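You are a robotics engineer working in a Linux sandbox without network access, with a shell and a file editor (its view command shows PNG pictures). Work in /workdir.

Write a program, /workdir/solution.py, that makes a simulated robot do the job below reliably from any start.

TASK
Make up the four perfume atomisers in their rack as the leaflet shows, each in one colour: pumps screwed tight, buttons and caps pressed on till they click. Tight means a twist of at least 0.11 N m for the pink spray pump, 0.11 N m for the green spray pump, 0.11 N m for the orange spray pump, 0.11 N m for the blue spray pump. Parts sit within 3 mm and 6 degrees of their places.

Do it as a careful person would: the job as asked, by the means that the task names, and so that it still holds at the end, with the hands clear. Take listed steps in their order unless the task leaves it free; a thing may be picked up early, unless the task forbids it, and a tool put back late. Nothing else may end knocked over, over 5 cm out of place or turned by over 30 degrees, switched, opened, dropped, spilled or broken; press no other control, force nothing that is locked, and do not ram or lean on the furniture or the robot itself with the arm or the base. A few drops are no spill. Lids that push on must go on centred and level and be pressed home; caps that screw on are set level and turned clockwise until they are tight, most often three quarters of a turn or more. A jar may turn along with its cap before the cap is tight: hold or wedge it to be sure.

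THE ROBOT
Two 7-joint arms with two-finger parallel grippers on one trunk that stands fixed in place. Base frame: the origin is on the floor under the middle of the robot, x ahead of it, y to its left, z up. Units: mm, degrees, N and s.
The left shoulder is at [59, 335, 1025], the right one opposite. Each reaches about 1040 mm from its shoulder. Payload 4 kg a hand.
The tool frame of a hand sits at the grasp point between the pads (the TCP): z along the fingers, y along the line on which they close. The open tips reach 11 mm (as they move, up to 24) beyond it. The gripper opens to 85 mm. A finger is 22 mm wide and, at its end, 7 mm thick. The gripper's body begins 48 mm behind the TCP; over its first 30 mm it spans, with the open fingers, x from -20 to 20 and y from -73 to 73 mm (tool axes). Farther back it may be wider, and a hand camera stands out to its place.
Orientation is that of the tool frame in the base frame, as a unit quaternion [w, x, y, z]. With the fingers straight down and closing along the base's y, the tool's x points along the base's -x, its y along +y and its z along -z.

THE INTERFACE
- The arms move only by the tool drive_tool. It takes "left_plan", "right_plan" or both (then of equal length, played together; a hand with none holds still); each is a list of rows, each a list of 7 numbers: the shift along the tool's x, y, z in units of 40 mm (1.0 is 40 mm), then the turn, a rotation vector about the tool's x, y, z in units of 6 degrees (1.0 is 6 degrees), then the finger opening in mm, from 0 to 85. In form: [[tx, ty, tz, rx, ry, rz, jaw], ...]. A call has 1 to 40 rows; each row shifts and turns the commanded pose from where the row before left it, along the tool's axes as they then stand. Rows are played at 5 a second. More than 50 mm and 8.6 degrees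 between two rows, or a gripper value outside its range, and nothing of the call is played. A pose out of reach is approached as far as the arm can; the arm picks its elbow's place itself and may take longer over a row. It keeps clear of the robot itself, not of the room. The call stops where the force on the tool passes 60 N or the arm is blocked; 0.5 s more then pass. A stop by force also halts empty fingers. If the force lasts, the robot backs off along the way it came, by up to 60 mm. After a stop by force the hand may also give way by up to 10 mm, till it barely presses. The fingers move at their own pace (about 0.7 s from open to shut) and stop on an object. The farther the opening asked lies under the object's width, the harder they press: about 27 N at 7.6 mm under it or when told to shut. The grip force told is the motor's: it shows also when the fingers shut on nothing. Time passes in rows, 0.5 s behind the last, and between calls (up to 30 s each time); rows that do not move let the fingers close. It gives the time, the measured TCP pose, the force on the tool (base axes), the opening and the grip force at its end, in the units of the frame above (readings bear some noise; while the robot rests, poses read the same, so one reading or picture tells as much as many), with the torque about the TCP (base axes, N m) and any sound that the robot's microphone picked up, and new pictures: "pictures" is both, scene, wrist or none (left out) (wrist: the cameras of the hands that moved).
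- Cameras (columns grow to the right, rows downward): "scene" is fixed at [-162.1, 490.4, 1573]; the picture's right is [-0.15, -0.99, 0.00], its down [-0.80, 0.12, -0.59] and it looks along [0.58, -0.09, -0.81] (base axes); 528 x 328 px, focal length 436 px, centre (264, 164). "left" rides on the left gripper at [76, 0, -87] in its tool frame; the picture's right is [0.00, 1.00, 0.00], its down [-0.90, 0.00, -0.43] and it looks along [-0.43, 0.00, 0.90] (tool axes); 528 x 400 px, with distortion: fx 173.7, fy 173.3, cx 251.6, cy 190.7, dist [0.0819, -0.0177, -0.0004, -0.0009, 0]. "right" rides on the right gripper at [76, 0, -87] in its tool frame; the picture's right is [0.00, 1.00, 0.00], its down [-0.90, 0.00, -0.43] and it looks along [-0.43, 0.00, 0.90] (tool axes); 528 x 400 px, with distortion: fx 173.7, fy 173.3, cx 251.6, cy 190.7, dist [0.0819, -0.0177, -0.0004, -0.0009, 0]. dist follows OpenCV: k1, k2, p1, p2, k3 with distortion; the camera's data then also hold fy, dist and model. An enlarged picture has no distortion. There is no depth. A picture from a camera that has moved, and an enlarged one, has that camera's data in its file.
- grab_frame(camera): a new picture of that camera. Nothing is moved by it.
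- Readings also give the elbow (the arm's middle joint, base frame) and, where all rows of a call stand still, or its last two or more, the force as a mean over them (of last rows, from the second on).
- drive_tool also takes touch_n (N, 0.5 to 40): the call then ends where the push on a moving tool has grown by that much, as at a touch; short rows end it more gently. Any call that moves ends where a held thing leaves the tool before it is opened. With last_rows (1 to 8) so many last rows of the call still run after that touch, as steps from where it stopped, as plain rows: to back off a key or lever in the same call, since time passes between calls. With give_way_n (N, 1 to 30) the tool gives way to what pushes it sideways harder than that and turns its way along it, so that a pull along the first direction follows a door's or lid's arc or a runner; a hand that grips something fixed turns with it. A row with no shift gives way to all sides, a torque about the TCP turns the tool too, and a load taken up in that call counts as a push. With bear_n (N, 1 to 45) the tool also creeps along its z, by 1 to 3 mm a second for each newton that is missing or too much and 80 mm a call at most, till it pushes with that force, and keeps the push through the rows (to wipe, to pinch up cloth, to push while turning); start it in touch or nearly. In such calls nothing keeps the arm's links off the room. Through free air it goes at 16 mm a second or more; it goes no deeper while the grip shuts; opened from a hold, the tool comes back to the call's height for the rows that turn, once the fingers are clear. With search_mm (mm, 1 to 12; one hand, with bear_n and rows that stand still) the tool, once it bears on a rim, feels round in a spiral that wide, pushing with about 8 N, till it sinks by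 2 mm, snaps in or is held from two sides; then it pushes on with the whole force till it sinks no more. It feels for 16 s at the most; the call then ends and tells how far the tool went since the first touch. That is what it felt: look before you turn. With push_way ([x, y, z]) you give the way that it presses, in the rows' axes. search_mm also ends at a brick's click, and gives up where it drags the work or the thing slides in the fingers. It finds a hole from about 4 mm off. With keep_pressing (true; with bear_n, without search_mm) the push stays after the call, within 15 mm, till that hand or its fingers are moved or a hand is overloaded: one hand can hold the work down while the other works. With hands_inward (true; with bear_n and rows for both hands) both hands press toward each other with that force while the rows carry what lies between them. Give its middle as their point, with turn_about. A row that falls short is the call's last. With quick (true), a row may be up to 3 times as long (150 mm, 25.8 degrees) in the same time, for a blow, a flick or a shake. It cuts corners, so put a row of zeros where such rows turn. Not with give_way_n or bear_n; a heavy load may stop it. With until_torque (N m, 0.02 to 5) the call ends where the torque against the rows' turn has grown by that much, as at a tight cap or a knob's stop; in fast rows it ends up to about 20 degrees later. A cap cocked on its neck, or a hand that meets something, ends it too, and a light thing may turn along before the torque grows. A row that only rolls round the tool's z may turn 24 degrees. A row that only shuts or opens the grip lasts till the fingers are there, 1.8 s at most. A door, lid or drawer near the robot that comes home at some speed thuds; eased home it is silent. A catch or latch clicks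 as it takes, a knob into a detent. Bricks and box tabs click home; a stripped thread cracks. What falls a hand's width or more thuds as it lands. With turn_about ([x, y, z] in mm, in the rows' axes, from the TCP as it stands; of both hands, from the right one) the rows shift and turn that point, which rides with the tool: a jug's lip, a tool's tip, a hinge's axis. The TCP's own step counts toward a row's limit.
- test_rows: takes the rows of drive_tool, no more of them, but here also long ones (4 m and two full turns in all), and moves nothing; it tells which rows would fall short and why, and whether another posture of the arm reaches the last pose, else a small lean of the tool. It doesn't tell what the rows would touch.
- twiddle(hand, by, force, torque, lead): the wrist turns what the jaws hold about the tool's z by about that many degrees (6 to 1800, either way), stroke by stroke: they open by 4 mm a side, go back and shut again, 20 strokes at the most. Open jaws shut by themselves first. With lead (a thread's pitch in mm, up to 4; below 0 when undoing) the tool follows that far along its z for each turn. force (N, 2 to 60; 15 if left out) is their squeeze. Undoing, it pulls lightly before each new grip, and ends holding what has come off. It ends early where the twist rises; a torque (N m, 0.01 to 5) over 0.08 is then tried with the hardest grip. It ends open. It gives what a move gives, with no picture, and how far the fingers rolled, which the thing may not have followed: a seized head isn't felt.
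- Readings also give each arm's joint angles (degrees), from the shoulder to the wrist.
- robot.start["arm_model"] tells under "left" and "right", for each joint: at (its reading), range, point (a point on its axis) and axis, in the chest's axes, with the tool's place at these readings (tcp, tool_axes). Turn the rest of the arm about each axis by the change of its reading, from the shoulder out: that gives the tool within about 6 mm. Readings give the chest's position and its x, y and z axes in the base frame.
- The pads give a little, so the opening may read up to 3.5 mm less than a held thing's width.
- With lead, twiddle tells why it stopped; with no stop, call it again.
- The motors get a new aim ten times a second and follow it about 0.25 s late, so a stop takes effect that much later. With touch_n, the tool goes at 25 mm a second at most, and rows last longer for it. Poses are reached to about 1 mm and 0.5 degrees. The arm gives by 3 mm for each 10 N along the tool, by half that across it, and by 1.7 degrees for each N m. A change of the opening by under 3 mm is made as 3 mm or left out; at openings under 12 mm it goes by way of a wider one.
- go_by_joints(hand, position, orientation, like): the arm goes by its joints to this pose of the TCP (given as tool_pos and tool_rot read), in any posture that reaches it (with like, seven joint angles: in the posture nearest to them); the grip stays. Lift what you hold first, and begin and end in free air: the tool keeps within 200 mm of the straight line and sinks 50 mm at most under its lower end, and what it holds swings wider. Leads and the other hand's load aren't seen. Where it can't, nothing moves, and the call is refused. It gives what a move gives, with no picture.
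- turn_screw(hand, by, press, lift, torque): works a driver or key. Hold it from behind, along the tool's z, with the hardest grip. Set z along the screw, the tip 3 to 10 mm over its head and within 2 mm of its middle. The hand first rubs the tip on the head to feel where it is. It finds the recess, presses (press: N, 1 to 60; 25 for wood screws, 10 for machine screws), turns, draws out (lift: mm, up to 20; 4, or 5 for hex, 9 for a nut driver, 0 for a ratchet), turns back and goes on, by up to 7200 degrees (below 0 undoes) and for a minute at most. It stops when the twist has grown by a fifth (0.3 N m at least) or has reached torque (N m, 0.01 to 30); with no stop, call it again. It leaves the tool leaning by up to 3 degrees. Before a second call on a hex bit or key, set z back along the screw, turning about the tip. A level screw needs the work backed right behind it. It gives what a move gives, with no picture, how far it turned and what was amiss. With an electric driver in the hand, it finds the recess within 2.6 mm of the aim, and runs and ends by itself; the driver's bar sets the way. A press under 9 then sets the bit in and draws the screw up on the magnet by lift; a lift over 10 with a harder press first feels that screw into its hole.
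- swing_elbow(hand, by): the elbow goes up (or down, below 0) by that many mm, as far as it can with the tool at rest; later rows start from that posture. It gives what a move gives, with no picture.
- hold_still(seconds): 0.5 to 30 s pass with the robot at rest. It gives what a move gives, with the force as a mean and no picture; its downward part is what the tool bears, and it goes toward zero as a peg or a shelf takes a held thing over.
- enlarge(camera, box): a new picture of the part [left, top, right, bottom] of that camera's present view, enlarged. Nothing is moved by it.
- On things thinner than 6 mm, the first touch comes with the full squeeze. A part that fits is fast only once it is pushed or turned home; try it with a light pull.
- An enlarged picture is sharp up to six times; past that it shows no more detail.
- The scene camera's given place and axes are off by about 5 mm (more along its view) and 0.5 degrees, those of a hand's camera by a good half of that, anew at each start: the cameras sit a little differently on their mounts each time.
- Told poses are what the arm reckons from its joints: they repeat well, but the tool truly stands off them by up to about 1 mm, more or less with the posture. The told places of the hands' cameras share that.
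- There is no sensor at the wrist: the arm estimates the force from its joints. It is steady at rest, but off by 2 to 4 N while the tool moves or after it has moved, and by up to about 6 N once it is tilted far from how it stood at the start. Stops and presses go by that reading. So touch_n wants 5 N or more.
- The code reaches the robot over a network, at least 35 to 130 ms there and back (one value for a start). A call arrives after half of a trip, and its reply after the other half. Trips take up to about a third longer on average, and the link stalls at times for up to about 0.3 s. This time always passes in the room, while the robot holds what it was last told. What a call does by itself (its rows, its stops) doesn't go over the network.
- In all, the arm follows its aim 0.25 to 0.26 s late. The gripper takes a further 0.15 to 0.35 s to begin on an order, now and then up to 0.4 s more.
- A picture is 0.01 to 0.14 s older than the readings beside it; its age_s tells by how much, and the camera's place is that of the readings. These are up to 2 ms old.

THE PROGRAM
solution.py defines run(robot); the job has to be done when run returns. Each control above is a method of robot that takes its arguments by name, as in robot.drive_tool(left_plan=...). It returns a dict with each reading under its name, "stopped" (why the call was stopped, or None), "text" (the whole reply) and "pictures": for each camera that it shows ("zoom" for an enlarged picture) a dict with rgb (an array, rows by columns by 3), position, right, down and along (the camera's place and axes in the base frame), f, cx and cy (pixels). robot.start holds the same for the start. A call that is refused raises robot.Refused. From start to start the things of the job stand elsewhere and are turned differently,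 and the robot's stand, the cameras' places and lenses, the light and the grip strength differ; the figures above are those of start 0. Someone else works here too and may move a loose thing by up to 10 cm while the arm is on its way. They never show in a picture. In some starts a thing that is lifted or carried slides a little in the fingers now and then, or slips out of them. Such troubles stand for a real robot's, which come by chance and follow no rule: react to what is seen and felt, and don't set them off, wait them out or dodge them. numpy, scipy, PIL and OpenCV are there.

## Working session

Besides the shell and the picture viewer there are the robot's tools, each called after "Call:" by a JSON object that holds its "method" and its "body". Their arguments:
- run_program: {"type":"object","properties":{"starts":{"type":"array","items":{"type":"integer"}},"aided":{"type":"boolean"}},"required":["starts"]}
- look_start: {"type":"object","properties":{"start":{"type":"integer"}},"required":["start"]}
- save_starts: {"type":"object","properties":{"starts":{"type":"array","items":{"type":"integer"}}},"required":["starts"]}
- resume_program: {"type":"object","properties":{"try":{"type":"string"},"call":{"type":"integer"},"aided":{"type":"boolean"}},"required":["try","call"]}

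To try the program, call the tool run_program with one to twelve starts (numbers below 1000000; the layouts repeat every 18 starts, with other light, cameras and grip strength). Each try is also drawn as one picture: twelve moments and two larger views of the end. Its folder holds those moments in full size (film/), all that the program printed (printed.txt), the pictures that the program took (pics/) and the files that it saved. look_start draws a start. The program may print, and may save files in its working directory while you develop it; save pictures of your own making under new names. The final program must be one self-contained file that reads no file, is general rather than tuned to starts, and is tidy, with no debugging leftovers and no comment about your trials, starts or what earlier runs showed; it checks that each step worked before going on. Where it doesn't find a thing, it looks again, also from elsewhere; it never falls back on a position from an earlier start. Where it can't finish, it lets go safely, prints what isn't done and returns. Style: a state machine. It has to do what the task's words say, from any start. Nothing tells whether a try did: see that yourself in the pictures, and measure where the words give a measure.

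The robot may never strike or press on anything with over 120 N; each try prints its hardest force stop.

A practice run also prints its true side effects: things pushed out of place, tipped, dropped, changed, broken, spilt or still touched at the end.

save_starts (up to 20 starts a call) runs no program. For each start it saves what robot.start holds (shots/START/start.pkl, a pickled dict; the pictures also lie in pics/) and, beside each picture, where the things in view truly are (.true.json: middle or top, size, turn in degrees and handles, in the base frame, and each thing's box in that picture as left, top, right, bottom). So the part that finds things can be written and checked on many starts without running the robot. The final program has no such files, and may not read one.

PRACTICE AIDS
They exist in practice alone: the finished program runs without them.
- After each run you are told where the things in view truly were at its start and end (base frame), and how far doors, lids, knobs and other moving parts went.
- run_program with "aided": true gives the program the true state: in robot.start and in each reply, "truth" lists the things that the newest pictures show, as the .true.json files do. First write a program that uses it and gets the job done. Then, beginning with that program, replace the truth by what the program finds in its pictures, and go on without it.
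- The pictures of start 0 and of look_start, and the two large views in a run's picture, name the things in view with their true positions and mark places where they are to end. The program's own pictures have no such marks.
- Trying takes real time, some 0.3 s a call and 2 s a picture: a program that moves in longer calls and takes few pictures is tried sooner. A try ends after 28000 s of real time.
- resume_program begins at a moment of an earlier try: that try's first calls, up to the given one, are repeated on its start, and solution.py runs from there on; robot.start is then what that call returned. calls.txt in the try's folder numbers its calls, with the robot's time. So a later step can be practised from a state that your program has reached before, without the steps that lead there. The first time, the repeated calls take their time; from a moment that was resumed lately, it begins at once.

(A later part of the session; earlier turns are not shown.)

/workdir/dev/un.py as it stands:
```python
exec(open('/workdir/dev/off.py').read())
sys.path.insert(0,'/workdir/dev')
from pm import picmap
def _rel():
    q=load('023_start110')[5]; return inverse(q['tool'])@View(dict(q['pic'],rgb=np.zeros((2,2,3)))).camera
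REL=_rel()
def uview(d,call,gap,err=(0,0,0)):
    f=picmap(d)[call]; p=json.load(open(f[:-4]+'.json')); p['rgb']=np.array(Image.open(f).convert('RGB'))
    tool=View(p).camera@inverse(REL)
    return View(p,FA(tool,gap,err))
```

```bash
cd /workdir; cat src/40_bench* src/50_find*
```

```text
# ---------------------------------------------------------------- the work board

USUAL_BOARD_HEIGHT = 758.0    # only the first guess; the rack's size in the pictures gives the true height
POCKETS = (-96.0, -32.0, 32.0, 96.0)
POCKET_Y, DOT_Y = 38.0, 7.0
TABLE = block(900, 600, -80, -18)
BOARD = block(365, 170, -18, 0)
RACK = Solid(135, 37.5, 5, 0, 28, y=30)
STAND = block(98, 13, 0, 45, x=260.5, y=20)
BATTENS = [block(81, 47, 0, 13, y=30), block(144, 22, 0, 13, y=30)]
LEAFLET = block(260, 100, -18, 270, y=308)
DOTS = [cylinder(7, RACK.top, RACK.top, x=x, y=DOT_Y) for x in POCKETS]
RIMS = [block(14.6, 14.6, RACK.top, RACK.top, x=x, y=POCKET_Y) for x in POCKETS]
FLOORS = [block(6, 6, 0, 10, x=x, y=POCKET_Y) for x in POCKETS]
GROUNDS = (*FLOORS, STAND, RACK, BOARD, TABLE)    # what a part can rest on


class Bench:
    """The work board and what is on it. Its frame has x along the rack and y away from the robot."""

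    def __init__(self, pose, colours=()):
        self.pose = pose
        self.colours = colours    # of the rack's dots, from left to right
        self.loose = []
        self.fitted = []

    def local(self, points):
        return apply(inverse(self.pose), points)

    def pocket(self, colour):
        """The pose of a colour's vial in its pocket."""
        floor = FLOORS[self.colours.index(colour)]
        return self.pose @ shift(floor.x, floor.y, floor.top)

    def atomiser(self, colour):
        """The parts of a colour that are in the rack."""
        return [part for part in self.fitted if part.colour == colour]

    def ground(self, point):
        local = self.local(point)
        return next((solid for solid in GROUNDS if solid.side_distance(local) < 0), TABLE)

    def height(self, ground):
        return self.pose[2, 3] + ground.top

    def under(self, point):
        return np.array([point[0], point[1], self.height(self.ground(point))])

    def covers(self, point):
        """Whether a point lies where a part could be."""
        x, y, _ = self.local(point)
        return abs(x) < 620 and -290 < y < (195 if abs(x) < 280 else 290)

    def bodies(self, but=()):
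        return [body for part in self.loose + self.fitted if part not in but for body in part.bodies]

    def obstacles(self, but=(), support=None):
        """The fixtures and the parts. Fingers may come close to a support, so that one counts as a little lower."""
        return self.bodies(but) + [(solid, lifted(self.pose, -6.0 * (solid is support)))
                                   for solid in (TABLE, BOARD, RACK, STAND, LEAFLET, *BATTENS)]

    def find(self, colour, kind):
        """The most trustworthy sighting of a loose part, or None."""
        sightings = [part for part in self.loose if part.colour == colour and part.kind is kind]
        return max(sightings, key=lambda part: part.score + 0.03 * part.detail, default=None)

    def note(self, part):
        """Keep a sighting in place of those that it overlaps, unless the same thing was seen better before."""
        near = [other for other in self.loose
                if apart(other.middle, part.middle) < 0.8 * (other.kind.radius + part.kind.radius)]
        if not any(other.colour == part.colour and other.detail > 1.5 * part.detail for other in near):
            self.loose = [other for other in self.loose if other not in near] + [part]

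    def forget(self, part):
        self.loose = [other for other in self.loose if other is not part]


def clearance(points, bodies, enough=20.0):
    """The least distance between some points and some bodies, up to `enough`."""
    low, high = points.min(axis=0) - enough, points.max(axis=0) + enough
    least = enough
    for solid, pose in bodies:
        corners = apply(pose, solid.corners)
        if (corners.max(axis=0) > low).all() and (corners.min(axis=0) < high).all():
            near = points[points[:, 2] < corners[:, 2].max() + enough]
            least = solid.distance((near - pose[:3, 3]) @ pose[:3, :3]).min(initial=least)
    return least


# ---------------------------------------------------------------- finding the rack

def blobs(view, mask, z):
    """The patches of a mask: for each its pixels, its place at the height z and its area in square mm."""
    count, labels, stats, centres = cv2.connectedComponentsWithStats(mask.astype(np.uint8))
    for k in range(1, count):
        if stats[k, cv2.CC_STAT_AREA] >= 10:
            point = view.on_level(centres[k], z)
            yield labels == k, point, stats[k, cv2.CC_STAT_AREA] / view.scale(point) ** 2


def dot_colours(view, pose):
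    """The colours of the rack's dots from left to right, or None if they don't all show."""
    ring = np.array([toward(angle) for angle in range(0, 360, 30)])
    shown = np.zeros((len(DOTS), len(COLOURS)))
    for i, dot in enumerate(DOTS):
        inside, around = (apply(pose, radius * ring + [dot.x, dot.y, dot.top]) for radius in (4.0, 11.0))
        step = np.median(view.at(view.contrast, inside), axis=0) - np.median(view.at(view.contrast, around), axis=0)
        if view.sees(view.project(inside)).all() and np.linalg.norm(step) > 0.08:
            shown[i] = [view.at(view.tint(colour), inside).mean() for colour in COLOURS]
    order = max(itertools.permutations(range(len(COLOURS))), key=lambda order: shown[range(len(DOTS)), order].sum())
    return [list(COLOURS)[k] for k in order] if shown[range(len(DOTS)), order].min() > 0.4 else None


def guess_racks(view):
    """Poses of the board that put a row of colour dots on dark wood, each with a score."""
    z = USUAL_BOARD_HEIGHT + RACK.top
    dots = [point for colour in COLOURS for _, point, area in blobs(view, view.tint(colour, True) > 0.5, z)
            if 40 < area < 320 and 350 < np.linalg.norm(point[:2]) < 1000]
    hue, saturation, _ = view.tones
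    wood = ((np.abs(wrap(hue - 15.0)) < 25.0) & (saturation > 0.15) & (saturation < 0.65)).astype(np.float32)
    top = np.vstack([grid((-128, 128), (y, y), (RACK.top, RACK.top), 16.0) for y in (-2, 18, 60)])
    for (a, b), (left, right) in itertools.product(itertools.permutations(dots, 2), itertools.combinations(POCKETS, 2)):
        if abs(apart(a, b) / (right - left) - 1) < 0.1 and toward(heading(b - a) + 90.0) @ a > 0:
            pose = shift(*(a + b) / 2) @ turn("z", heading(b - a)) @ shift(-(left + right) / 2, -DOT_Y, -RACK.top)
            points = apply(pose, top)
            wooden = np.mean(view.at(wood, points) * view.sees(view.project(points)))
            found = sum(any(apart(apply(pose, [x, DOT_Y, 0]), dot) < 8 for dot in dots) for x in POCKETS)
            if found >= 3 and wooden > 0.5:
                yield found + 2 * wooden + (right - left) / 1000, pose


# ---------------------------------------------------------------- finding parts

def ways_to_rest(bench, view, pixel, area):
    """Each kind and stance of a part that could show at this pixel with this area, with poses to try."""
    for kind, ground in itertools.product(KINDS, GROUNDS):
        if ground is STAND or ground in FLOORS:
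            stances = [UPRIGHT] if kind is (PUMP if ground is STAND else VIAL) else []
        else:
            stances = [LYING] if kind is PUMP else [UPRIGHT, LYING]
        for stance in stances if area > 0.5 * kind.radius * kind.height else []:
            point = view.on_level(pixel, bench.height(ground) + (kind.radius if stance == LYING else kind.height / 2))
            if bench.ground(point) is ground:
                if stance == LYING:
                    yaws = range(0, 180 if len(kind.coloured) == 1 else 360, 15)
                else:
                    yaws = range(0, 90, 10) if kind is VIAL else [0]
                yield kind, [resting(kind, stance, bench.under(point), yaw) for yaw in yaws]


def match(view, evidence, part, patch):
    """Slide a part's silhouette over a patch of evidence (1 for it, -1 against); returns the area that it explains."""
    rim = max(2, round(2.5 * view.scale(part.middle)))
    pixels = [view.project(cloud) for cloud in part.clouds]
    corner = np.floor(np.vstack(pixels).min(axis=0)) - rim - 1
    size = (np.ceil(np.vstack(pixels).max(axis=0)) - corner + rim + 2).astype(int)
    fine = np.zeros(3 * size[::-1], np.uint8)
    for outline in pixels:
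        corners = cv2.convexHull(((outline - corner) * 3 + 1).astype(np.float32))
        cv2.fillConvexPoly(fine, np.round(corners * 16).astype(np.int32), 255, shift=4)
    inside = cv2.resize(fine, tuple(size), interpolation=cv2.INTER_AREA).astype(np.float32) / 255
    left, top, width, height = patch
    first = np.minimum([left, top], [left + width, top + height] - size) - rim
    extent = np.maximum([left + width, top + height], np.array([left, top]) + size) + rim - first
    window = cv2.warpAffine(evidence, np.float32([[1, 0, -first[0]], [0, 1, -first[1]]]), tuple(extent))
    gains = (cv2.matchTemplate(window, inside, cv2.TM_CCORR)
             - cv2.matchTemplate(np.maximum(window, 0), grown(inside, rim) - inside, cv2.TM_CCORR))
    _, gain, _, place = cv2.minMaxLoc(gains)
    middle = part.middle
    part.pose = shift(*(view.on_level(view.project(middle) + first + place - corner, middle[2]) - middle)) @ part.pose
    return gain


def settle(view, part, blockers=(), reaches=(2.0, 1.2, 0.7, 0.5)):
    """Move a resting part onto its edges; returns the share of its outline that lies on an edge."""
    turns = part.kind is VIAL or part.stance == LYING
    part.pose, support = fit(view, part.kind.coloured, part.pose, shift(*part.middle), [4, 4, 0, 0, 0, 10 * turns],
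                             reaches, blockers)
    return support


def is_hollow(view, part):
    """Whether the upper end of a standing button or cap shows the rim of an opening."""
    centre = np.append(part.middle[:2], part.middle[2] + part.kind.height / 2)
    radii = np.arange(0.5, part.kind.radius - 1.0, 0.15)
    rays = np.array([toward(angle) for angle in range(0, 360, 10)])
    profile = view.sample(view.contrast, view.project(centre + radii[:, None] * rays[:, None]))
    steps = np.linalg.norm(gaussian_filter1d(profile, 1.5, axis=1, order=1), axis=2)
    return np.median(maximum_filter1d(steps, 5, axis=1)[:, 4:-6], axis=0).max() > 0.03


def explain(view, bench, colour, evidence, patch, point, area):
    """The part that best explains a patch of colour, or None."""
    box = cv2.boundingRect(patch.astype(np.uint8))
    gains = {}
    for kind, poses in ways_to_rest(bench, view, view.project(point), area):
        tries = [Part(colour, kind, pose, detail=view.scale(point)) for pose in poses]
        gain, part = max(((match(view, evidence, part, box), part) for part in tries), key=lambda pair: pair[0])
        if not hidden(part.middle[None], view.eye, [(STAND, bench.pose), (RACK, bench.pose)], -2.0)[0]:
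            gains[part] = gain
    best = max(gains.values(), default=0.0)
    rivals = [part for part, gain in gains.items() if gain > max(0.6 * best, 0.0)]
    for part in rivals:
        support = settle(view, part)
        filled = np.maximum(evidence, 0)[view.paint(part.clouds) > 0]
        part.score = (gains[part] / best * filled.sum() / max(len(filled), 1) + support) / 2
        part.score += (0.1 * (part.kind is PUMP) if part.stance == UPRIGHT else -0.15 / part.detail)
    return max(rivals, key=lambda part: part.score, default=None)


def spot_parts(view, bench):
    """The loose parts that a view shows."""
    margin = 3.0 * view.f / (view.eye[2] - bench.pose[2, 3])
    known = [cloud for part in bench.fitted for cloud in part.clouds] + [apply(bench.pose, dot.cloud) for dot in DOTS]
    free = 1 - (view.paint(known, 1.5 * margin) | grown(view.fingers, 2))
    wood = view.paint([apply(bench.pose, solid.cloud) for solid in (RACK, STAND, *BATTENS)], 2 * margin)
    wood |= view.paint([apply(bench.pose, BOARD.cloud)], 2 * margin) - shrunk(
        view.paint([apply(bench.pose, BOARD.cloud[BOARD.cloud[:, 2] == BOARD.top])]), margin)
    tints = {colour: view.tint(colour, wood) for colour in COLOURS}
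    plain = 1 - np.minimum(sum(tints.values()) + view.glare, 1.0)
    parts = []
    for colour, tint in tints.items():
        evidence = (tint - 0.6 * plain) * free
        for _ in range(2):
            for patch, point, area in list(blobs(view, evidence > 0, bench.pose[2, 3] + 15.0)):
                part = None
                if 50 < area < 6000 and bench.covers(point):
                    part = explain(view, bench, colour, evidence, patch, point, area)
                if part is None or part.score < 0.4:
                    evidence[patch] = 0
                    continue
                evidence[view.paint(part.clouds, 2.5 * view.scale(point)) > 0] = 0
                outline = np.vstack(part.clouds)
                if view.sees(view.project(outline), 0).all() and view.at(view.fingers, outline).mean() < 0.05:
                    parts.append(part)
    for part in parts:
        if part.kind in (BUTTON, CAP) and part.stance == UPRIGHT and part.detail > 3 and is_hollow(view, part):
            part.pose = reversed_pose(part)
    return sorted(parts, key=lambda part: part.score)


def colour_share(view, part):
    """How much of a part's silhouette shows its colour, or glare; 1 if the view doesn't show that place."""
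    silhouette = (view.paint(part.clouds) > 0) & (view.fingers == 0)
    if not view.sees(view.project(np.vstack(part.clouds))).all() or not silhouette.any():
        return 1.0
    return np.maximum(view.tint(part.colour), 0.5 * view.glare)[silhouette].mean()


def found_again(view, part, blockers):
    """A part as a new view shows it, close to where it was; one that is hidden is taken to have stayed."""
    if len(contour(view, part.kind.coloured, part.pose, blockers)[0]) < 16:
        return part
    seen = replace(part, pose=slide_onto_edges(view, part.kind.coloured, part.pose, 4.5, blockers))
    if settle(view, seen, blockers) < 0.35 or colour_share(view, seen) < 0.4:
        raise Setback("it is no longer where it was")
    return seen


def take_in(view, bench):
    """Bring the bench's list of loose parts up to date with a view."""
    for part in list(bench.loose):
        if colour_share(view, part) < 0.15 and not hidden(part.middle[None], view.eye, bench.obstacles([part]), 2.0)[0]:
            bench.forget(part)
    for part in spot_parts(view, bench):
        bench.note(part)


# ---------------------------------------------------------------- labels and nozzles

def open_sides(part, eye, turns, bodies):
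    """Of these turns of a standing part about its axis, those at which an eye would see its mark."""
    normals = np.array([toward(heading(-part.pose[:3, 1]) + angle) for angle in turns])
    points = apply(part.pose, [0, 0, part.kind.mark[0]]) + part.kind.radius * normals
    seen = ((normals * unit(eye - points)).sum(axis=1) > 0.3) & ~hidden(points, eye, bodies, 3.5)
    return [angle for angle, shows in zip(turns, seen) if shows]


def label_strength(view, pose):
    """From 0 to 1, how clearly a vial at this pose shows lettering on its front."""
    z, half = VIAL.mark
    face = grid((-half, half), (-VIAL.radius,) * 2, (z - half, z + half), 0.5)
    level = view.at(view.contrast[..., 0], apply(pose, face)).reshape(math.isqrt(len(face)), -1)
    ink = cv2.morphologyEx(level, cv2.MORPH_BLACKHAT, np.ones((9, 9), np.uint8))
    return float(ramp(np.percentile(ink, 90), 0.015, 0.115))


def nozzle_strength(view, colour, pose):
    """From 0 to 1, how much colour is missing where the white nozzle of a button at this pose would be."""
    hue, saturation, _ = view.tones
    purity = (saturation * np.cos(np.radians(hue - COLOURS[colour][0]))).astype(np.float32)
    z, half = BUTTON.mark
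    nozzle = grid((-half, half), (-BUTTON.radius - NOZZLE.top,) * 2, (z - half, z + half), half / 2)
    usual = max(np.median(view.at(purity, apply(pose, nozzle - 4.2 * UP))), 0.1)
    return float(np.clip(1 - view.at(purity, apply(pose, nozzle)).mean() / usual, 0, 1))


def fit_nozzle(view, part, angle):
    """A button's turn, made more exact on the edges of its nozzle; None if there are no such edges."""
    frame = part.pose @ turn("z", angle) @ shift(z=BUTTON.mark[0])
    guess = frame @ shift(y=-BUTTON.radius) @ turn("x", 90)
    seen, support = fit(view, [NOZZLE], guess, frame, [0, 0, 0.5, 0, 0, 10], (1.0, 0.7, 0.5, 0.4))
    return angle + rotation_vector(seen @ inverse(guess))[2] if support > 0.6 else None


def find_mark(view, part, turns):
    """The turn of a standing part about its axis that puts its front where the view shows its mark, or None."""
    poses = [part.pose @ turn("z", angle) for angle in turns]
    strengths = np.array([label_strength(view, pose) if part.kind is VIAL else nozzle_strength(view, part.colour, pose)
                          for pose in poses])
    if strengths.max(initial=0.0) < 0.45:
        return None
    offsets = wrap(np.array(turns) - turns[strengths.argmax()])
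    weights = np.maximum(strengths - 0.5 * strengths.max(), 0) * (np.abs(offsets) < 30)
    angle = turns[strengths.argmax()] + np.average(offsets, weights=weights)
    return angle if part.kind is VIAL else fit_nozzle(view, part, angle)


def points_backward(view, part):
    """Whether a lying button's nozzle, which is nearer its top, shows near the end that was taken for its bottom."""
    def palest(pose):
        return max(nozzle_strength(view, part.colour, pose @ turn("z", angle)) for angle in range(0, 360, 10)
                   if -(pose @ turn("z", angle))[2, 1] > 0.3)
    return palest(reversed_pose(part)) > palest(part.pose)
```

```bash
cd /workdir; cat src/65_plan*; cat src/35_fit*
```

```text
# ---------------------------------------------------------------- choosing grasps

LEANS = (-10, 0, 10, 20, 30, 40)
FLIPS = ((-35, 55), (-30, 60), (-15, 60), (55, -35), (50, -40), (60, -15))    # the leans at picking and at putting
STEP_BACK = 45.0    # how far a hand stands back so that its camera sees past what it holds


@dataclass(eq=False)
class Transfer:
    """One trip of a part in a hand."""

    arm: Arm
    part: Part
    held: np.ndarray         # the part's pose in the tool frame
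    put_lean: float
    width: float             # of the part between the pads
    opening: float
    cost: float
    goal: np.ndarray = None  # where the part is put
    final: bool = False      # whether that is in the rack

    @property
    def pick(self):
        return self.part.pose @ inverse(self.held)

    @property
    def put(self):
        return self.goal @ inverse(self.held)

    @property
    def hover(self):
        """The hand's pose before the pick, with its finger tips just over the part."""
        tips = apply(self.pick, np.vstack(pad_clouds(self.opening)))[:, 2].min()
        return lifted(self.pick, apply(self.part.pose, self.part.kind.cloud)[:, 2].max() + 8.0 - tips)

    @property
    def load(self):
        return apply(self.held, self.part.kind.cloud[::3])

    @property
    def outcome(self):
        """The part's pose when the hand stands at the origin, ready to put it."""
        return hand_pose([0, 0, 0], 0, self.put_lean) @ self.held


def by_its_ends(part, yaw):
    return abs(part.pose[:3, 2] @ toward(yaw + 90.0)) > 0.7


def width_of(part, yaw):
    return part.kind.height if by_its_ends(part, yaw) else 2 * part.kind.radius


def hold_for(part, yaw, lean, put_lean, aside=0.0):
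    """The part's pose in a hand whose pads stay above its underside at both leans; None if they would miss it."""
    kind, body, width = part.kind, part.kind.coloured[0], width_of(part, yaw)
    if by_its_ends(part, yaw):
        point = part.middle
        contact = point + np.arange(1.0 - kind.radius, kind.radius - 0.5, 0.5)[:, None] * toward(yaw)
    else:
        point = apply(part.pose, [0, 0, kind.height - kind.pinch if part.stance == INVERTED else kind.pinch])
        contact = apply(part.pose, np.arange(body.bottom + 1.0, body.top - 0.5, 0.5)[:, None] * UP)
    held = inverse(hand_pose(point + aside * toward(yaw), yaw, lean) @ shift(z=-PINCH)) @ part.pose
    for tilt in (lean, put_lean):
        hand = hand_pose([0, 0, 0], 0, tilt)
        lack = apply(hand @ held, body.cloud)[:, 2].min() + 2.2 - apply(hand, pad_clouds(width)[0])[:, 2].min()
        held = inverse(hand) @ lifted(hand @ held, -max(lack, 0.0))
    x, _, z = apply(held @ inverse(part.pose), contact).T
    covered = PAD.side_distance(np.column_stack([x, z + PAD.half_y - tip_reach(width)])) < -0.5
    return held if 0.5 * covered.sum() >= 4.5 else None


def attitudes_for(part):
    """Yaws and pairs of leans with which a part is carried as it is, or brought a quarter turn nearer to upright."""
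    level = [(lean, lean) for lean in LEANS]
    if part.stance == LYING:
        top = heading(part.pose[:3, 2])
        yaws = top + np.arange(0, 360, 90 if part.kind in (BUTTON, CAP) else 180)
        return ([(top + 180 * (put_lean < lean), lean, put_lean) for lean, put_lean in FLIPS]
                + [(yaw, *pair) for yaw in yaws for pair in level])
    yaws = heading(part.pose[:3, 0]) + np.array(part.kind.flats)
    return [(yaw, *pair) for yaw in yaws for pair in level + list(FLIPS) * (part.stance == INVERTED)]


def stood_back(pose, height):
    return shift(*(height * UP - STEP_BACK * toward(hand_angles(pose)[0]))) @ pose


class Planner:
    """Chooses how to take a part: into the rack if a hand can, or else to a handier place on the board."""

    def __init__(self, pilot, bench):
        self.pilot, self.bench = pilot, bench

    def plan(self, part, room):
        """The best trip for a part, with about this much room round the fingers where that can be had.

        Where it seems too tight for any, the fingers are let feel whether it is.
        """
        for least_room in (1.0, -2.0):
            grasps = list(self.grasps(part, room, least_room))
            transfer = self.first_workable(self.into_rack(grasps)) or self.first_workable(self.onto_board(grasps))
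            if transfer is not None:
                return transfer
        raise Setback("no hand can take it")

    def first_workable(self, transfers):
        """The cheapest of these transfers that an arm can carry out, or None."""
        tried = Counter()
        for transfer in sorted(transfers, key=lambda transfer: transfer.cost):
            if tried[id(transfer.held)] < 3 and tried.total() < 30 and self.can_put(transfer):
                tried[id(transfer.held)] += 1
                shape = moving_hand(transfer.arm.gap, transfer.opening)
                if self.pilot.best_way(transfer.arm, transfer.hover, shape, self.carries(transfer))[0] > 5.0:
                    return transfer
        return None

    def carries(self, transfer):
        """The ways from the hover before the pick to the put."""
        shape = np.vstack([hand_cloud(transfer.opening), transfer.load])
        return [between(transfer.hover, transfer.pick) + route
                for route in self.pilot.routes(transfer.pick, transfer.put, shape, [transfer.part])]

    def strain(self, arm, *poses):
        """A cost for poses that lie near the end of an arm's reach or need a wrist turned far; None beyond it."""
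        slack = self.pilot.slack(arm, *poses)
        offset = abs(wrap(hand_angles(poses[0])[0] - heading(arm.chain.wrist(poses[0]) - arm.chain.shoulder)))
        return None if slack < 8.0 else 0.5 * max(40.0 - slack, 0.0) + 0.03 * offset + 0.4 * max(offset - 140.0, 0.0)

    def grasps(self, part, room, least_room):
        obstacles = self.bench.obstacles([part], self.bench.ground(part.middle))
        rise = max(self.bench.height(BOARD) + 85.0 - apply(part.pose, part.kind.cloud)[:, 2].min(), 40.0)
        for yaw, lean, put_lean in attitudes_for(part):
            pinch = hand_pose(part.middle, yaw, lean) @ shift(z=-PINCH)
            if max(arm.chain.slack(pinch) for arm in self.pilot.arms) < 0.0:
                continue
            cost, held, opening = self.fingering(part, (yaw, lean, put_lean), obstacles, room, least_room)
            if held is None:
                continue
            if lean == put_lean:
                cost += 0.4 * abs(lean - 13) + 15 * (lean > 30) + 100 * (part.stance != UPRIGHT)
            else:
                cost += 90 - abs(put_lean - lean)
            pick = part.pose @ inverse(held)
            for arm in self.pilot.arms:
                strain = self.strain(arm, pick, lifted(pick, rise))
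                if strain is not None:
                    yield Transfer(arm, part, held, put_lean, width_of(part, yaw), opening,
                                   cost + strain + 4 * (arm not in self.pilot.out))

    @staticmethod
    def fingering(part, attitude, obstacles, room, least_room):
        """The cost, hold and opening with which the fingers best get round a part; the hold is None if they can't."""
        best = math.inf, None, None
        for aside in (0, 5, -5, 8, -8, 11, -11, 14, -14):
            held = hold_for(part, *attitude, aside) if best[0] > 2 * abs(aside) else None
            for play in () if held is None else (16, 9):
                opening = round(width_of(part, attitude[0])) + play
                free = clearance(apply(part.pose @ inverse(held), hand_cloud(opening)), obstacles)
                cost = 2 * abs(aside) + 16 - play + 6.0 * max(room - free, 0.0)
                if free > least_room and cost < best[0]:
                    best = cost, held, opening
                if free > room:
                    break
        return best

    def put_as(self, grasp, goal, final, extra=0.0):
        """A list with the transfer of a grasp to a goal, or an empty one if that is out of reach."""
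        put = goal @ inverse(grasp.held)
        above = stood_back(put, grasp.part.kind.overhead + 10.0) if final else lifted(put, 85.0)
        strain = self.strain(grasp.arm, put, above, lifted(put, 60.0))
        return [] if strain is None else [replace(grasp, goal=goal, final=final, cost=grasp.cost + strain + extra)]

    def into_rack(self, grasps):
        for grasp in grasps:
            part = grasp.part
            seat = self.bench.pocket(part.colour) @ shift(z=part.kind.seat)
            if part.kind is PUMP or part.stance == UPRIGHT and not part.kind.mark:
                if angle_between(grasp.outcome[:3, 2], UP) < 3.0:
                    radial = heading(seat[:3, 3] - grasp.arm.chain.shoulder)
                    for yaw in radial + np.arange(-60, 61, 20):
                        goal = shift(*seat[:3, 3]) @ turn("z", yaw + heading(grasp.outcome[:3, 0]))
                        yield from self.put_as(grasp, goal, True)
            elif part.stance == UPRIGHT and part.faced:
                yield from self.put_as(grasp, seat, True)

    def free_spots(self, part):
        """Places on the board, with room all round, from which the part's trip into the rack is easy."""
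        pocket = self.bench.pocket(part.colour)[:3, 3]
        finisher = min(self.pilot.arms, key=lambda arm: apart(arm.chain.shoulder, pocket))
        obstacles = [body for body in self.bench.obstacles([part]) if body[0] not in (BOARD, TABLE)]
        spots = []
        for point in apply(self.bench.pose, grid((-325, 325), (-130, 110), (0, 0), 22.0)):
            room = clearance((point + 8.0 * UP)[None], obstacles, 70.0)
            if room > (58.0 if part.kind is PUMP else 35.0):
                stretch = max(abs(apart(finisher.chain.shoulder, point) - 490.0) - 70.0, 0.0)
                spots.append((0.15 * stretch + 0.01 * apart(point, pocket) + 70.0 - room, point))
        chosen = []
        for cost, point in sorted(spots, key=lambda spot: spot[0]):
            if len(chosen) < 10 and all(apart(point, other) > 60.0 for _, other in chosen):
                chosen.append((cost, point))
        return chosen

    def onto_board(self, grasps):
        """Trips to a free place on the board; a pump can only lie there."""
        grasps = [grasp for grasp in grasps if grasp.part.kind is not PUMP or abs(grasp.outcome[2, 2]) < 0.1]
        if not grasps:
            return
        part = grasps[0].part
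        grasps = sorted(grasps, key=lambda grasp: grasp.cost)
        grasps = grasps[:24] + grasps[24::8]
        for (spot_cost, point), grasp in itertools.product(self.free_spots(part), grasps):
            radial = heading(point - grasp.arm.chain.shoulder)
            if part.stance == UPRIGHT and part.faced:
                front = heading(self.bench.pose[:3, 0]) - heading(grasp.outcome[:3, 0])
                yaws = [(front + offset, 0.15 * abs(offset)) for offset in range(-120, 121, 30)]
            elif abs(grasp.outcome[2, 2]) < 0.5:
                radial -= heading(grasp.outcome[:3, 2])
                yaws = [(radial + offset, 0.2 * abs(abs(offset) - 90)) for offset in (60, -60, 90, -90, 120, -120)]
            else:
                hides_front = part.stance == UPRIGHT and bool(part.kind.mark)    # then it has to show other sides
                yaws = [(yaw, 0.5 * hides_front * max(90.0 - abs(wrap(yaw - hand_angles(grasp.pick)[0])), 0.0))
                        for yaw in radial + np.arange(-135, 136, 45)]
            for yaw, yaw_cost in yaws:
                goal = set_on(part.kind, turn("z", yaw) @ grasp.outcome, point)
                yield from self.put_as(grasp, goal, False, spot_cost + yaw_cost)

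    def can_put(self, transfer):
        part, chain = transfer.part, transfer.arm.chain
        obstacles = self.bench.obstacles([part] + self.bench.atomiser(part.colour) * transfer.final, BOARD)
        return (clearance(apply(transfer.put, hand_cloud(transfer.opening)), obstacles) > 3.0
                and chain.postures(transfer.pick) and chain.postures(transfer.put))

    def wrench(self, colour):
        """The arm, its pose in the middle of a stroke, and the stroke with which to screw a pump."""
        seat = self.bench.pocket(colour) @ shift(z=PUMP.seat)
        obstacles = self.bench.obstacles(self.bench.atomiser(colour))
        options = []
        for arm, lean, offset, stroke in itertools.product(self.pilot.arms, (6, 12, 20, 30), (0, -20, 20), (90, 60)):
            yaw = heading(seat[:3, 3] - arm.chain.shoulder) + offset
            middle = seat @ inverse(hold_for(Part(colour, PUMP, seat), yaw, lean, lean))
            poses = [turned_about(seat[:3, 3], angle, middle) for angle in np.linspace(-stroke / 2, stroke / 2, 7)]
            strain = self.strain(arm, middle, lifted(middle, 70.0), *poses)
            if strain is not None and all(clearance(apply(pose, hand_cloud(35)), obstacles) > 3.0 for pose in poses):
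                cost = strain + 0.4 * abs(lean - 10) + 90 - stroke + 4 * (arm not in self.pilot.out)
                options.append((cost, arm, middle, stroke))
        if not options:
            raise Setback(f"no hand can turn the {colour} pump")
        return min(options, key=lambda option: option[0])[1:]


def set_on(kind, pose, point):
    """A part's pose, shifted so that its middle is over a point and its underside at that point's height."""
    middle = apply(pose, [0, 0, kind.height / 2])
    return shift(*(point - [middle[0], middle[1], apply(pose, kind.coloured[0].cloud)[:, 2].min()])) @ pose


# ---------------------------------------------------------------- fitting models to pictures

def hidden(points, eye, bodies, margin):
    """Which points lie behind one of the bodies, given as (solid, pose) pairs."""
    steps = np.concatenate([np.arange(1.5, 30.0, 1.5), np.arange(30.0, 130.0, 3.0)])
    rays = points[:, None] + unit(eye - points)[:, None] * steps[:, None]
    covered = np.zeros(len(points), bool)
    for solid, pose in bodies:
        covered |= solid.distance(apply(inverse(pose), rays)).min(axis=1) < margin
    return covered


def contour(view, solids, pose, blockers=()):
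    """The visible outline of a thing: points in space and their normals in the picture."""
    outlines = []
    for solid in solids:
        points, normals = view.outline(apply(pose, solid.cloud), int(np.clip(12 * math.sqrt(solid.half_x), 24, 100)))
        others = [(other, pose) for other in solids if other is not solid and other.top > other.bottom]
        in_hand = apply(inverse(view.tool), points)
        between_fingers = (np.abs(in_hand[:, 1]) < view.gap / 2 + 2.0) & (np.linalg.norm(in_hand, axis=1) < 70.0)
        keep = view.sees(view.project(points), 5.0) & (between_fingers | (view.at(view.fingers, points) == 0))
        keep &= ~hidden(points, view.eye, others, 0.1) & ~hidden(points, view.eye, blockers, 1.0)
        outlines.append((points[keep], normals[keep]))
    return tuple(np.vstack(pieces) for pieces in zip(*outlines))


def solve_edges(view, points, normals, offsets, weights, frame, prior, spread, tolerance):
    """The small move, in `frame`, that puts model points on their edges; `prior` is the move made so far."""
    local = apply(inverse(frame), points)
    pixels = view.project(points)
    jacobian = np.column_stack([
        ((view.project(apply(frame @ twist(0.01 * axis), local)) - pixels) * normals).sum(axis=1) / 0.01
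        for axis in np.eye(6)])
    stiffness = 1.0 / np.maximum(spread, 1e-3) ** 2
    move = np.zeros(6)
    for width in (4, 2, 1, 1, 1):
        weight = weights / (1 + ((offsets - jacobian @ move) / (width * tolerance)) ** 2) / 2.0 ** 2
        move = np.linalg.solve((jacobian.T * weight) @ jacobian + np.diag(stiffness),
                               (jacobian.T * weight) @ offsets - stiffness * prior)
    return move, offsets - jacobian @ move


def slide_onto_edges(view, solids, pose, reach, blockers=()):
    """The pose, moved level by up to `reach`, at which most of the outline lies on strong edges."""
    points, normals = contour(view, solids, pose, blockers)
    if len(points) < 12:
        return pose
    middle = points.mean(axis=0)
    span = math.ceil(reach * view.scale(middle))
    padded = np.pad(cv2.GaussianBlur(view.contrast, (0, 0), 0.25 * view.scale(middle)),
                    ((span, span), (span, span), (0, 0)), mode="edge")
    slope_y, slope_x = np.gradient(padded, axis=(0, 1))
    votes = np.zeros((2 * span + 1, 2 * span + 1))
    for (u, v), (nx, ny) in zip(np.round(view.project(points)).astype(int), normals):
        window = np.s_[v:v + 2 * span + 1, u:u + 2 * span + 1]
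        votes += np.sqrt(np.linalg.norm(slope_x[window] * nx + slope_y[window] * ny, axis=2))
    step = np.array(np.unravel_index(votes.argmax(), votes.shape))[::-1] - span
    return shift(*(view.on_level(view.project(middle) + step, middle[2]) - middle)) @ pose


def fit(view, solids, pose, frame, spread, reaches=(2.0, 1.2, 0.7, 0.5), blockers=()):
    """Move a model onto its edges, within `spread` along and about the axes of `frame`.

    Returns the pose and the share of the outline that lies on an edge.
    """
    scale, total, support = view.scale(frame[:3, 3]), np.zeros(6), 0.0
    for reach in reaches:
        points, normals = contour(view, solids, pose, blockers)
        if len(points) < 12:
            return pose, 0.0
        offsets, strengths = view.edges(view.project(points), normals, max(reach * scale, 2.0))
        weights = np.minimum(strengths / 0.015, 1.0)
        move, misses = solve_edges(view, points, normals, offsets, weights, frame, total, spread,
                                   max(0.5, reach * scale / 6))
        total += move
        pose = frame @ twist(move) @ inverse(frame) @ pose
        support = float(np.mean(weights * (np.abs(misses) < max(1.0, 0.3 * scale))))
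    return pose, support


def locate(view, solids, pose, blockers):
    """The level move that puts a standing thing on its edges, and the share of its outline that lies on one."""
    middle = apply(pose, np.vstack([solid.cloud for solid in solids]).mean(axis=0))
    seen = slide_onto_edges(view, solids, pose, 6.0, blockers)
    seen, support = fit(view, solids, seen, shift(*middle), [3, 3, 0, 0, 0, 0.5], blockers=blockers)
    return seen @ inverse(pose), support


def locate_stack(view, parts, blockers):
    """The same for parts that stand on one another."""
    base = parts[0].pose
    solids = [solid.raised(part.pose[2, 3] - base[2, 3]) for part in parts for solid in part.kind.shown]
    return locate(view, solids, base, blockers)


def seen_in_hand(view, kind, held):
    """A held part's pose in the tool frame.

    The camera sees it nearly end-on, so it counts as sunk or tilted only if that is much, and matches clearly better.
    """
    frame = hand_pose(apply(view.tool, [0, 0, PINCH]), hand_angles(view.tool)[0], 0.0)

    def moved(drop, tilt, spread):
        start = frame @ twist([0, 0, drop, 0, tilt, 0]) @ inverse(frame) @ view.tool @ held
        return fit(view, kind.shown, start, frame, spread, (3.0, 2.0, 1.2, 0.7, 0.5))

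    pose, support = moved(0, 0, [1.5, 0.5, 0, 0, 0, 0.5])
    if kind is not BUTTON and support < 0.7:
        slid, better = max((moved(drop, tilt, [1.5, 0.5, 3, 0, 6, 0.5])
                            for drop, tilt in itertools.product((0, 5, 10, 15), (0, -12, 12, -24, 24))),
                           key=lambda found: found[1])
        much = pose[2, 3] - slid[2, 3] > 7.0 or angle_between(pose[:3, 2], slid[:3, 2]) > 10.0
        if much and better > support + 0.3:
            pose, support = slid, better
    return inverse(view.tool) @ pose if support > 0.45 else held


def fit_finger_tips(view, offset):
    """Move the open finger tips from an offset onto their edges; returns the offset and the share on an edge."""
    scale, darkness = view.scale(view.tool[:3, 3]), -view.contrast[..., 0]
    for reach in (4.0, 2.5, 1.2, 0.6, 0.6):
        outlines = [view.outline(apply(view.tool, cloud + offset), 120) for cloud in pad_clouds(view.gap)]
        points, normals = (np.vstack(pieces) for pieces in zip(*outlines))
        x, y, z = (apply(inverse(view.tool), points) - offset - [0, 0, tip_reach(view.gap)]).T
        keep = (z > -6) | ((np.abs(y) < view.gap / 2 + 0.1) & (x < 0) & (z > -33))
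        keep &= view.sees(view.project(points), 5)
        if keep.sum() < 12:
            return offset, 0.0
        offsets, strengths = view.edges(view.project(points[keep]), normals[keep], reach * scale, darkness)
        weights = np.minimum(strengths / 0.02, 1.0)
        move, misses = solve_edges(view, points[keep], normals[keep], offsets, weights, view.tool,
                                   np.r_[offset, 0, 0, 0], [5, 5, 5, 0, 0, 0], max(0.5, reach * scale / 6))
        offset = offset + move[:3]
    return offset, np.mean(weights * (np.abs(misses) < 0.8))


def camera_offset(view):
    """How far the hand's camera sits from its given place; None if the finger tips don't show clearly."""
    offset, support = max((fit_finger_tips(view, start) for start in grid((-4, 4), (-4, 4), (-8, 8), 4.0)),
                          key=lambda found: found[1])
    return -offset if support > 0.6 else None
```

```bash
cd /workdir; cat dev/t13.py; echo ------; cat dev/t10.py; echo ------; grep -n "seen_in_hand\|check_hold\|label_strength\|feel_hold" dev/*.py | grep -v "^dev/t[0-9]" | cut -c1-200; grep -n "FLOORS\|GROUNDS\|\.ground(\|\.under(" src/*.py
```

```text
exec(open('/workdir/dev/un.py').read())
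from multiprocessing import Pool
def meas(v,pose,colour):
    z, half = VIAL.mark
    face = apply(pose,grid((-half, half), (-VIAL.radius,) * 2, (z - half, z + half), 0.5))
    return label_strength(v,pose), float(v.at(v.tint(colour),face).mean())
def one(d):
    out=[]; L=load(os.path.basename(d))
    for q in L:
        m=re.match(r'(face|check)_(\w+)_vial',q['tag'])
        if not m: continue
        t=next((t for t in q['truth'] or [] if t['name']==m[2]+' perfume vial'),None)
        if t is None or t['tilt']>3: continue
        v=view(q); p=Part(m[2],VIAL,resting(VIAL,0,[*t['centre'][:2],t['centre'][2]-30],t['yaw']))
        p.pose=slide_onto_edges(v,VIAL.coloured,p.pose,4.5); settle(v,p)
        for a in open_sides(p,v.eye,[0,90,180,270],[]):
            out.append((d[5:],q['i'],m[1],m[2],a,*meas(v,p.pose@turn('z',a),m[2])))
    return out
with Pool(2) as p: R=sum(p.map(one,sorted(glob.glob('runs/01[68]_*')+glob.glob('runs/02[13]_*'))),[])
for c in COLOURS:
    A=np.array([r[5:] for r in R if r[3]==c and r[4]==0]); B=np.array([r[5:] for r in R if r[3]==c and r[4]!=0])
    print(c,len(A),'label ink',np.percentile(A[:,0],[0,5,50]),'tint',np.percentile(A[:,1],[50,90,95,100]),'| blank',len(B),'ink',np.percentile(B[:,0],[50,95,100]),'tint',np.percentile(B[:,1],[0,5,50]))
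for r in R:
    if r[4]==0 and (r[5]<0.7 or r[6]>0.35) or r[4]!=0 and r[5]>0.25: print(r[:5],'%.2f %.2f'%r[5:])
------
exec(open('/workdir/dev/un.py').read())
d='022_start110'
err=camera_offset(uview(d,12,85))
B=shift(686,-50,758)@turn('z',-90); b=Bench(B,list(COLOURS))
for c in ('pink','green'): b.fitted.append(Part(c,VIAL,b.pocket(c)))
_settle=settle
def settle(v,p,*a,**k):
    r=_settle(v,p,*a,**k); print('      ',p,p.stance,b.local(p.middle),round(heading(p.pose[:3,2])),'sup %.2f'%r); return r
_match=match; G={}
def match(v,e,p,patch):
    g=_match(v,e,p,patch); k=(p.colour,p.kind.name,p.stance,round(p.pose[2,3])); G[k]=max(G.get(k,-1e9),round(g)); return g
ims=[]
for c in (122,123):
    v=uview(d,c,85,err); G.clear()
    P=spot_parts(v,b)
    for p in P: print(c,p,p.stance,b.local(p.middle),'%.2f'%p.score,'%.1f'%p.detail)
    print({k:g for k,g in G.items() if k[0]=='orange' and k[1]=='vial'})
    ims.append(draw(v,[(v.project(contour(v,p.kind.coloured,p.pose)[0]),(255,255,0)) for p in P]))
mont(ims,2)
------
dev/btnyaw.py:17:        if '[check_hold' in l and true is not None and pick:
dev/full.py:52:spy('find_mark',lambda r,v,p,t:f"{r} of {t if len(t)<5 else len(t)} str {np.array([label_strength(v,p.pose@turn('z',a)) for a in t]) if p.kind is VIAL else max([nozzle_strength(v,p.colo
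dev/full.py:57:spy('seen_in_hand',lambda r,v,k,h:f"change {(r-h)[:3,3]} rot{rotation_vector(r@inverse(h))} mid{apply(v.tool@r,[0,0,k.height/2])}")
dev/full.py:61:spy('check_hold',lambda r,j:f"held{j.transfer.held[:3,3]} TRUE {tr(j.step.colour,j.step.kind)}",Job)
dev/held_ds.py:8:        if '[seen_in_hand' not in l: continue
dev/hold.py:8:        if len(h)>3 and h[1] in('insert','set_down') and 'check_hold' in blk:
dev/ins2.py:13:                pl=re.search(r'put\[([^\]]*)\].*held\[([^\]]*)\]',prev); h1=vec(re.search(r'check_hold<insert\] held\[([^\]]*)\]',blk)[1])
dev/mock.py:82:def seen_in_hand(v,k,h): return h
dev/slides.py:10:        m=re.search(r'seen_in_hand.*change \[([^\]]*)\].*mid\[([^\]]*)\]',l)
dev/slides.py:12:        m=re.search(r'check_hold<.*TRUE \(\[([^\]]*)\], ([-\d.]+), (\d+)',l)
dev/yaw.py:17:            if '[check_hold' in l:
src/40_bench.py:14:FLOORS = [block(6, 6, 0, 10, x=x, y=POCKET_Y) for x in POCKETS]
src/40_bench.py:15:GROUNDS = (*FLOORS, STAND, RACK, BOARD, TABLE)    # what a part can rest on
src/40_bench.py:32:        floor = FLOORS[self.colours.index(colour)]
src/40_bench.py:41:        return next((solid for solid in GROUNDS if solid.side_distance(local) < 0), TABLE)
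src/40_bench.py:47:        return np.array([point[0], point[1], self.height(self.ground(point))])
src/50_find.py:47:    for kind, ground in itertools.product(KINDS, GROUNDS):
src/50_find.py:48:        if ground is STAND or ground in FLOORS:
src/50_find.py:54:            if bench.ground(point) is ground:
src/50_find.py:59:                yield kind, [resting(kind, stance, bench.under(point), yaw) for yaw in yaws]
src/65_plan.py:131:        obstacles = self.bench.obstacles([part], self.bench.ground(part.middle))
src/70_job.py:480:            part.pose, part.faced = set_on(part.kind, pose, bench.under(pose[:3, 3])), False
```

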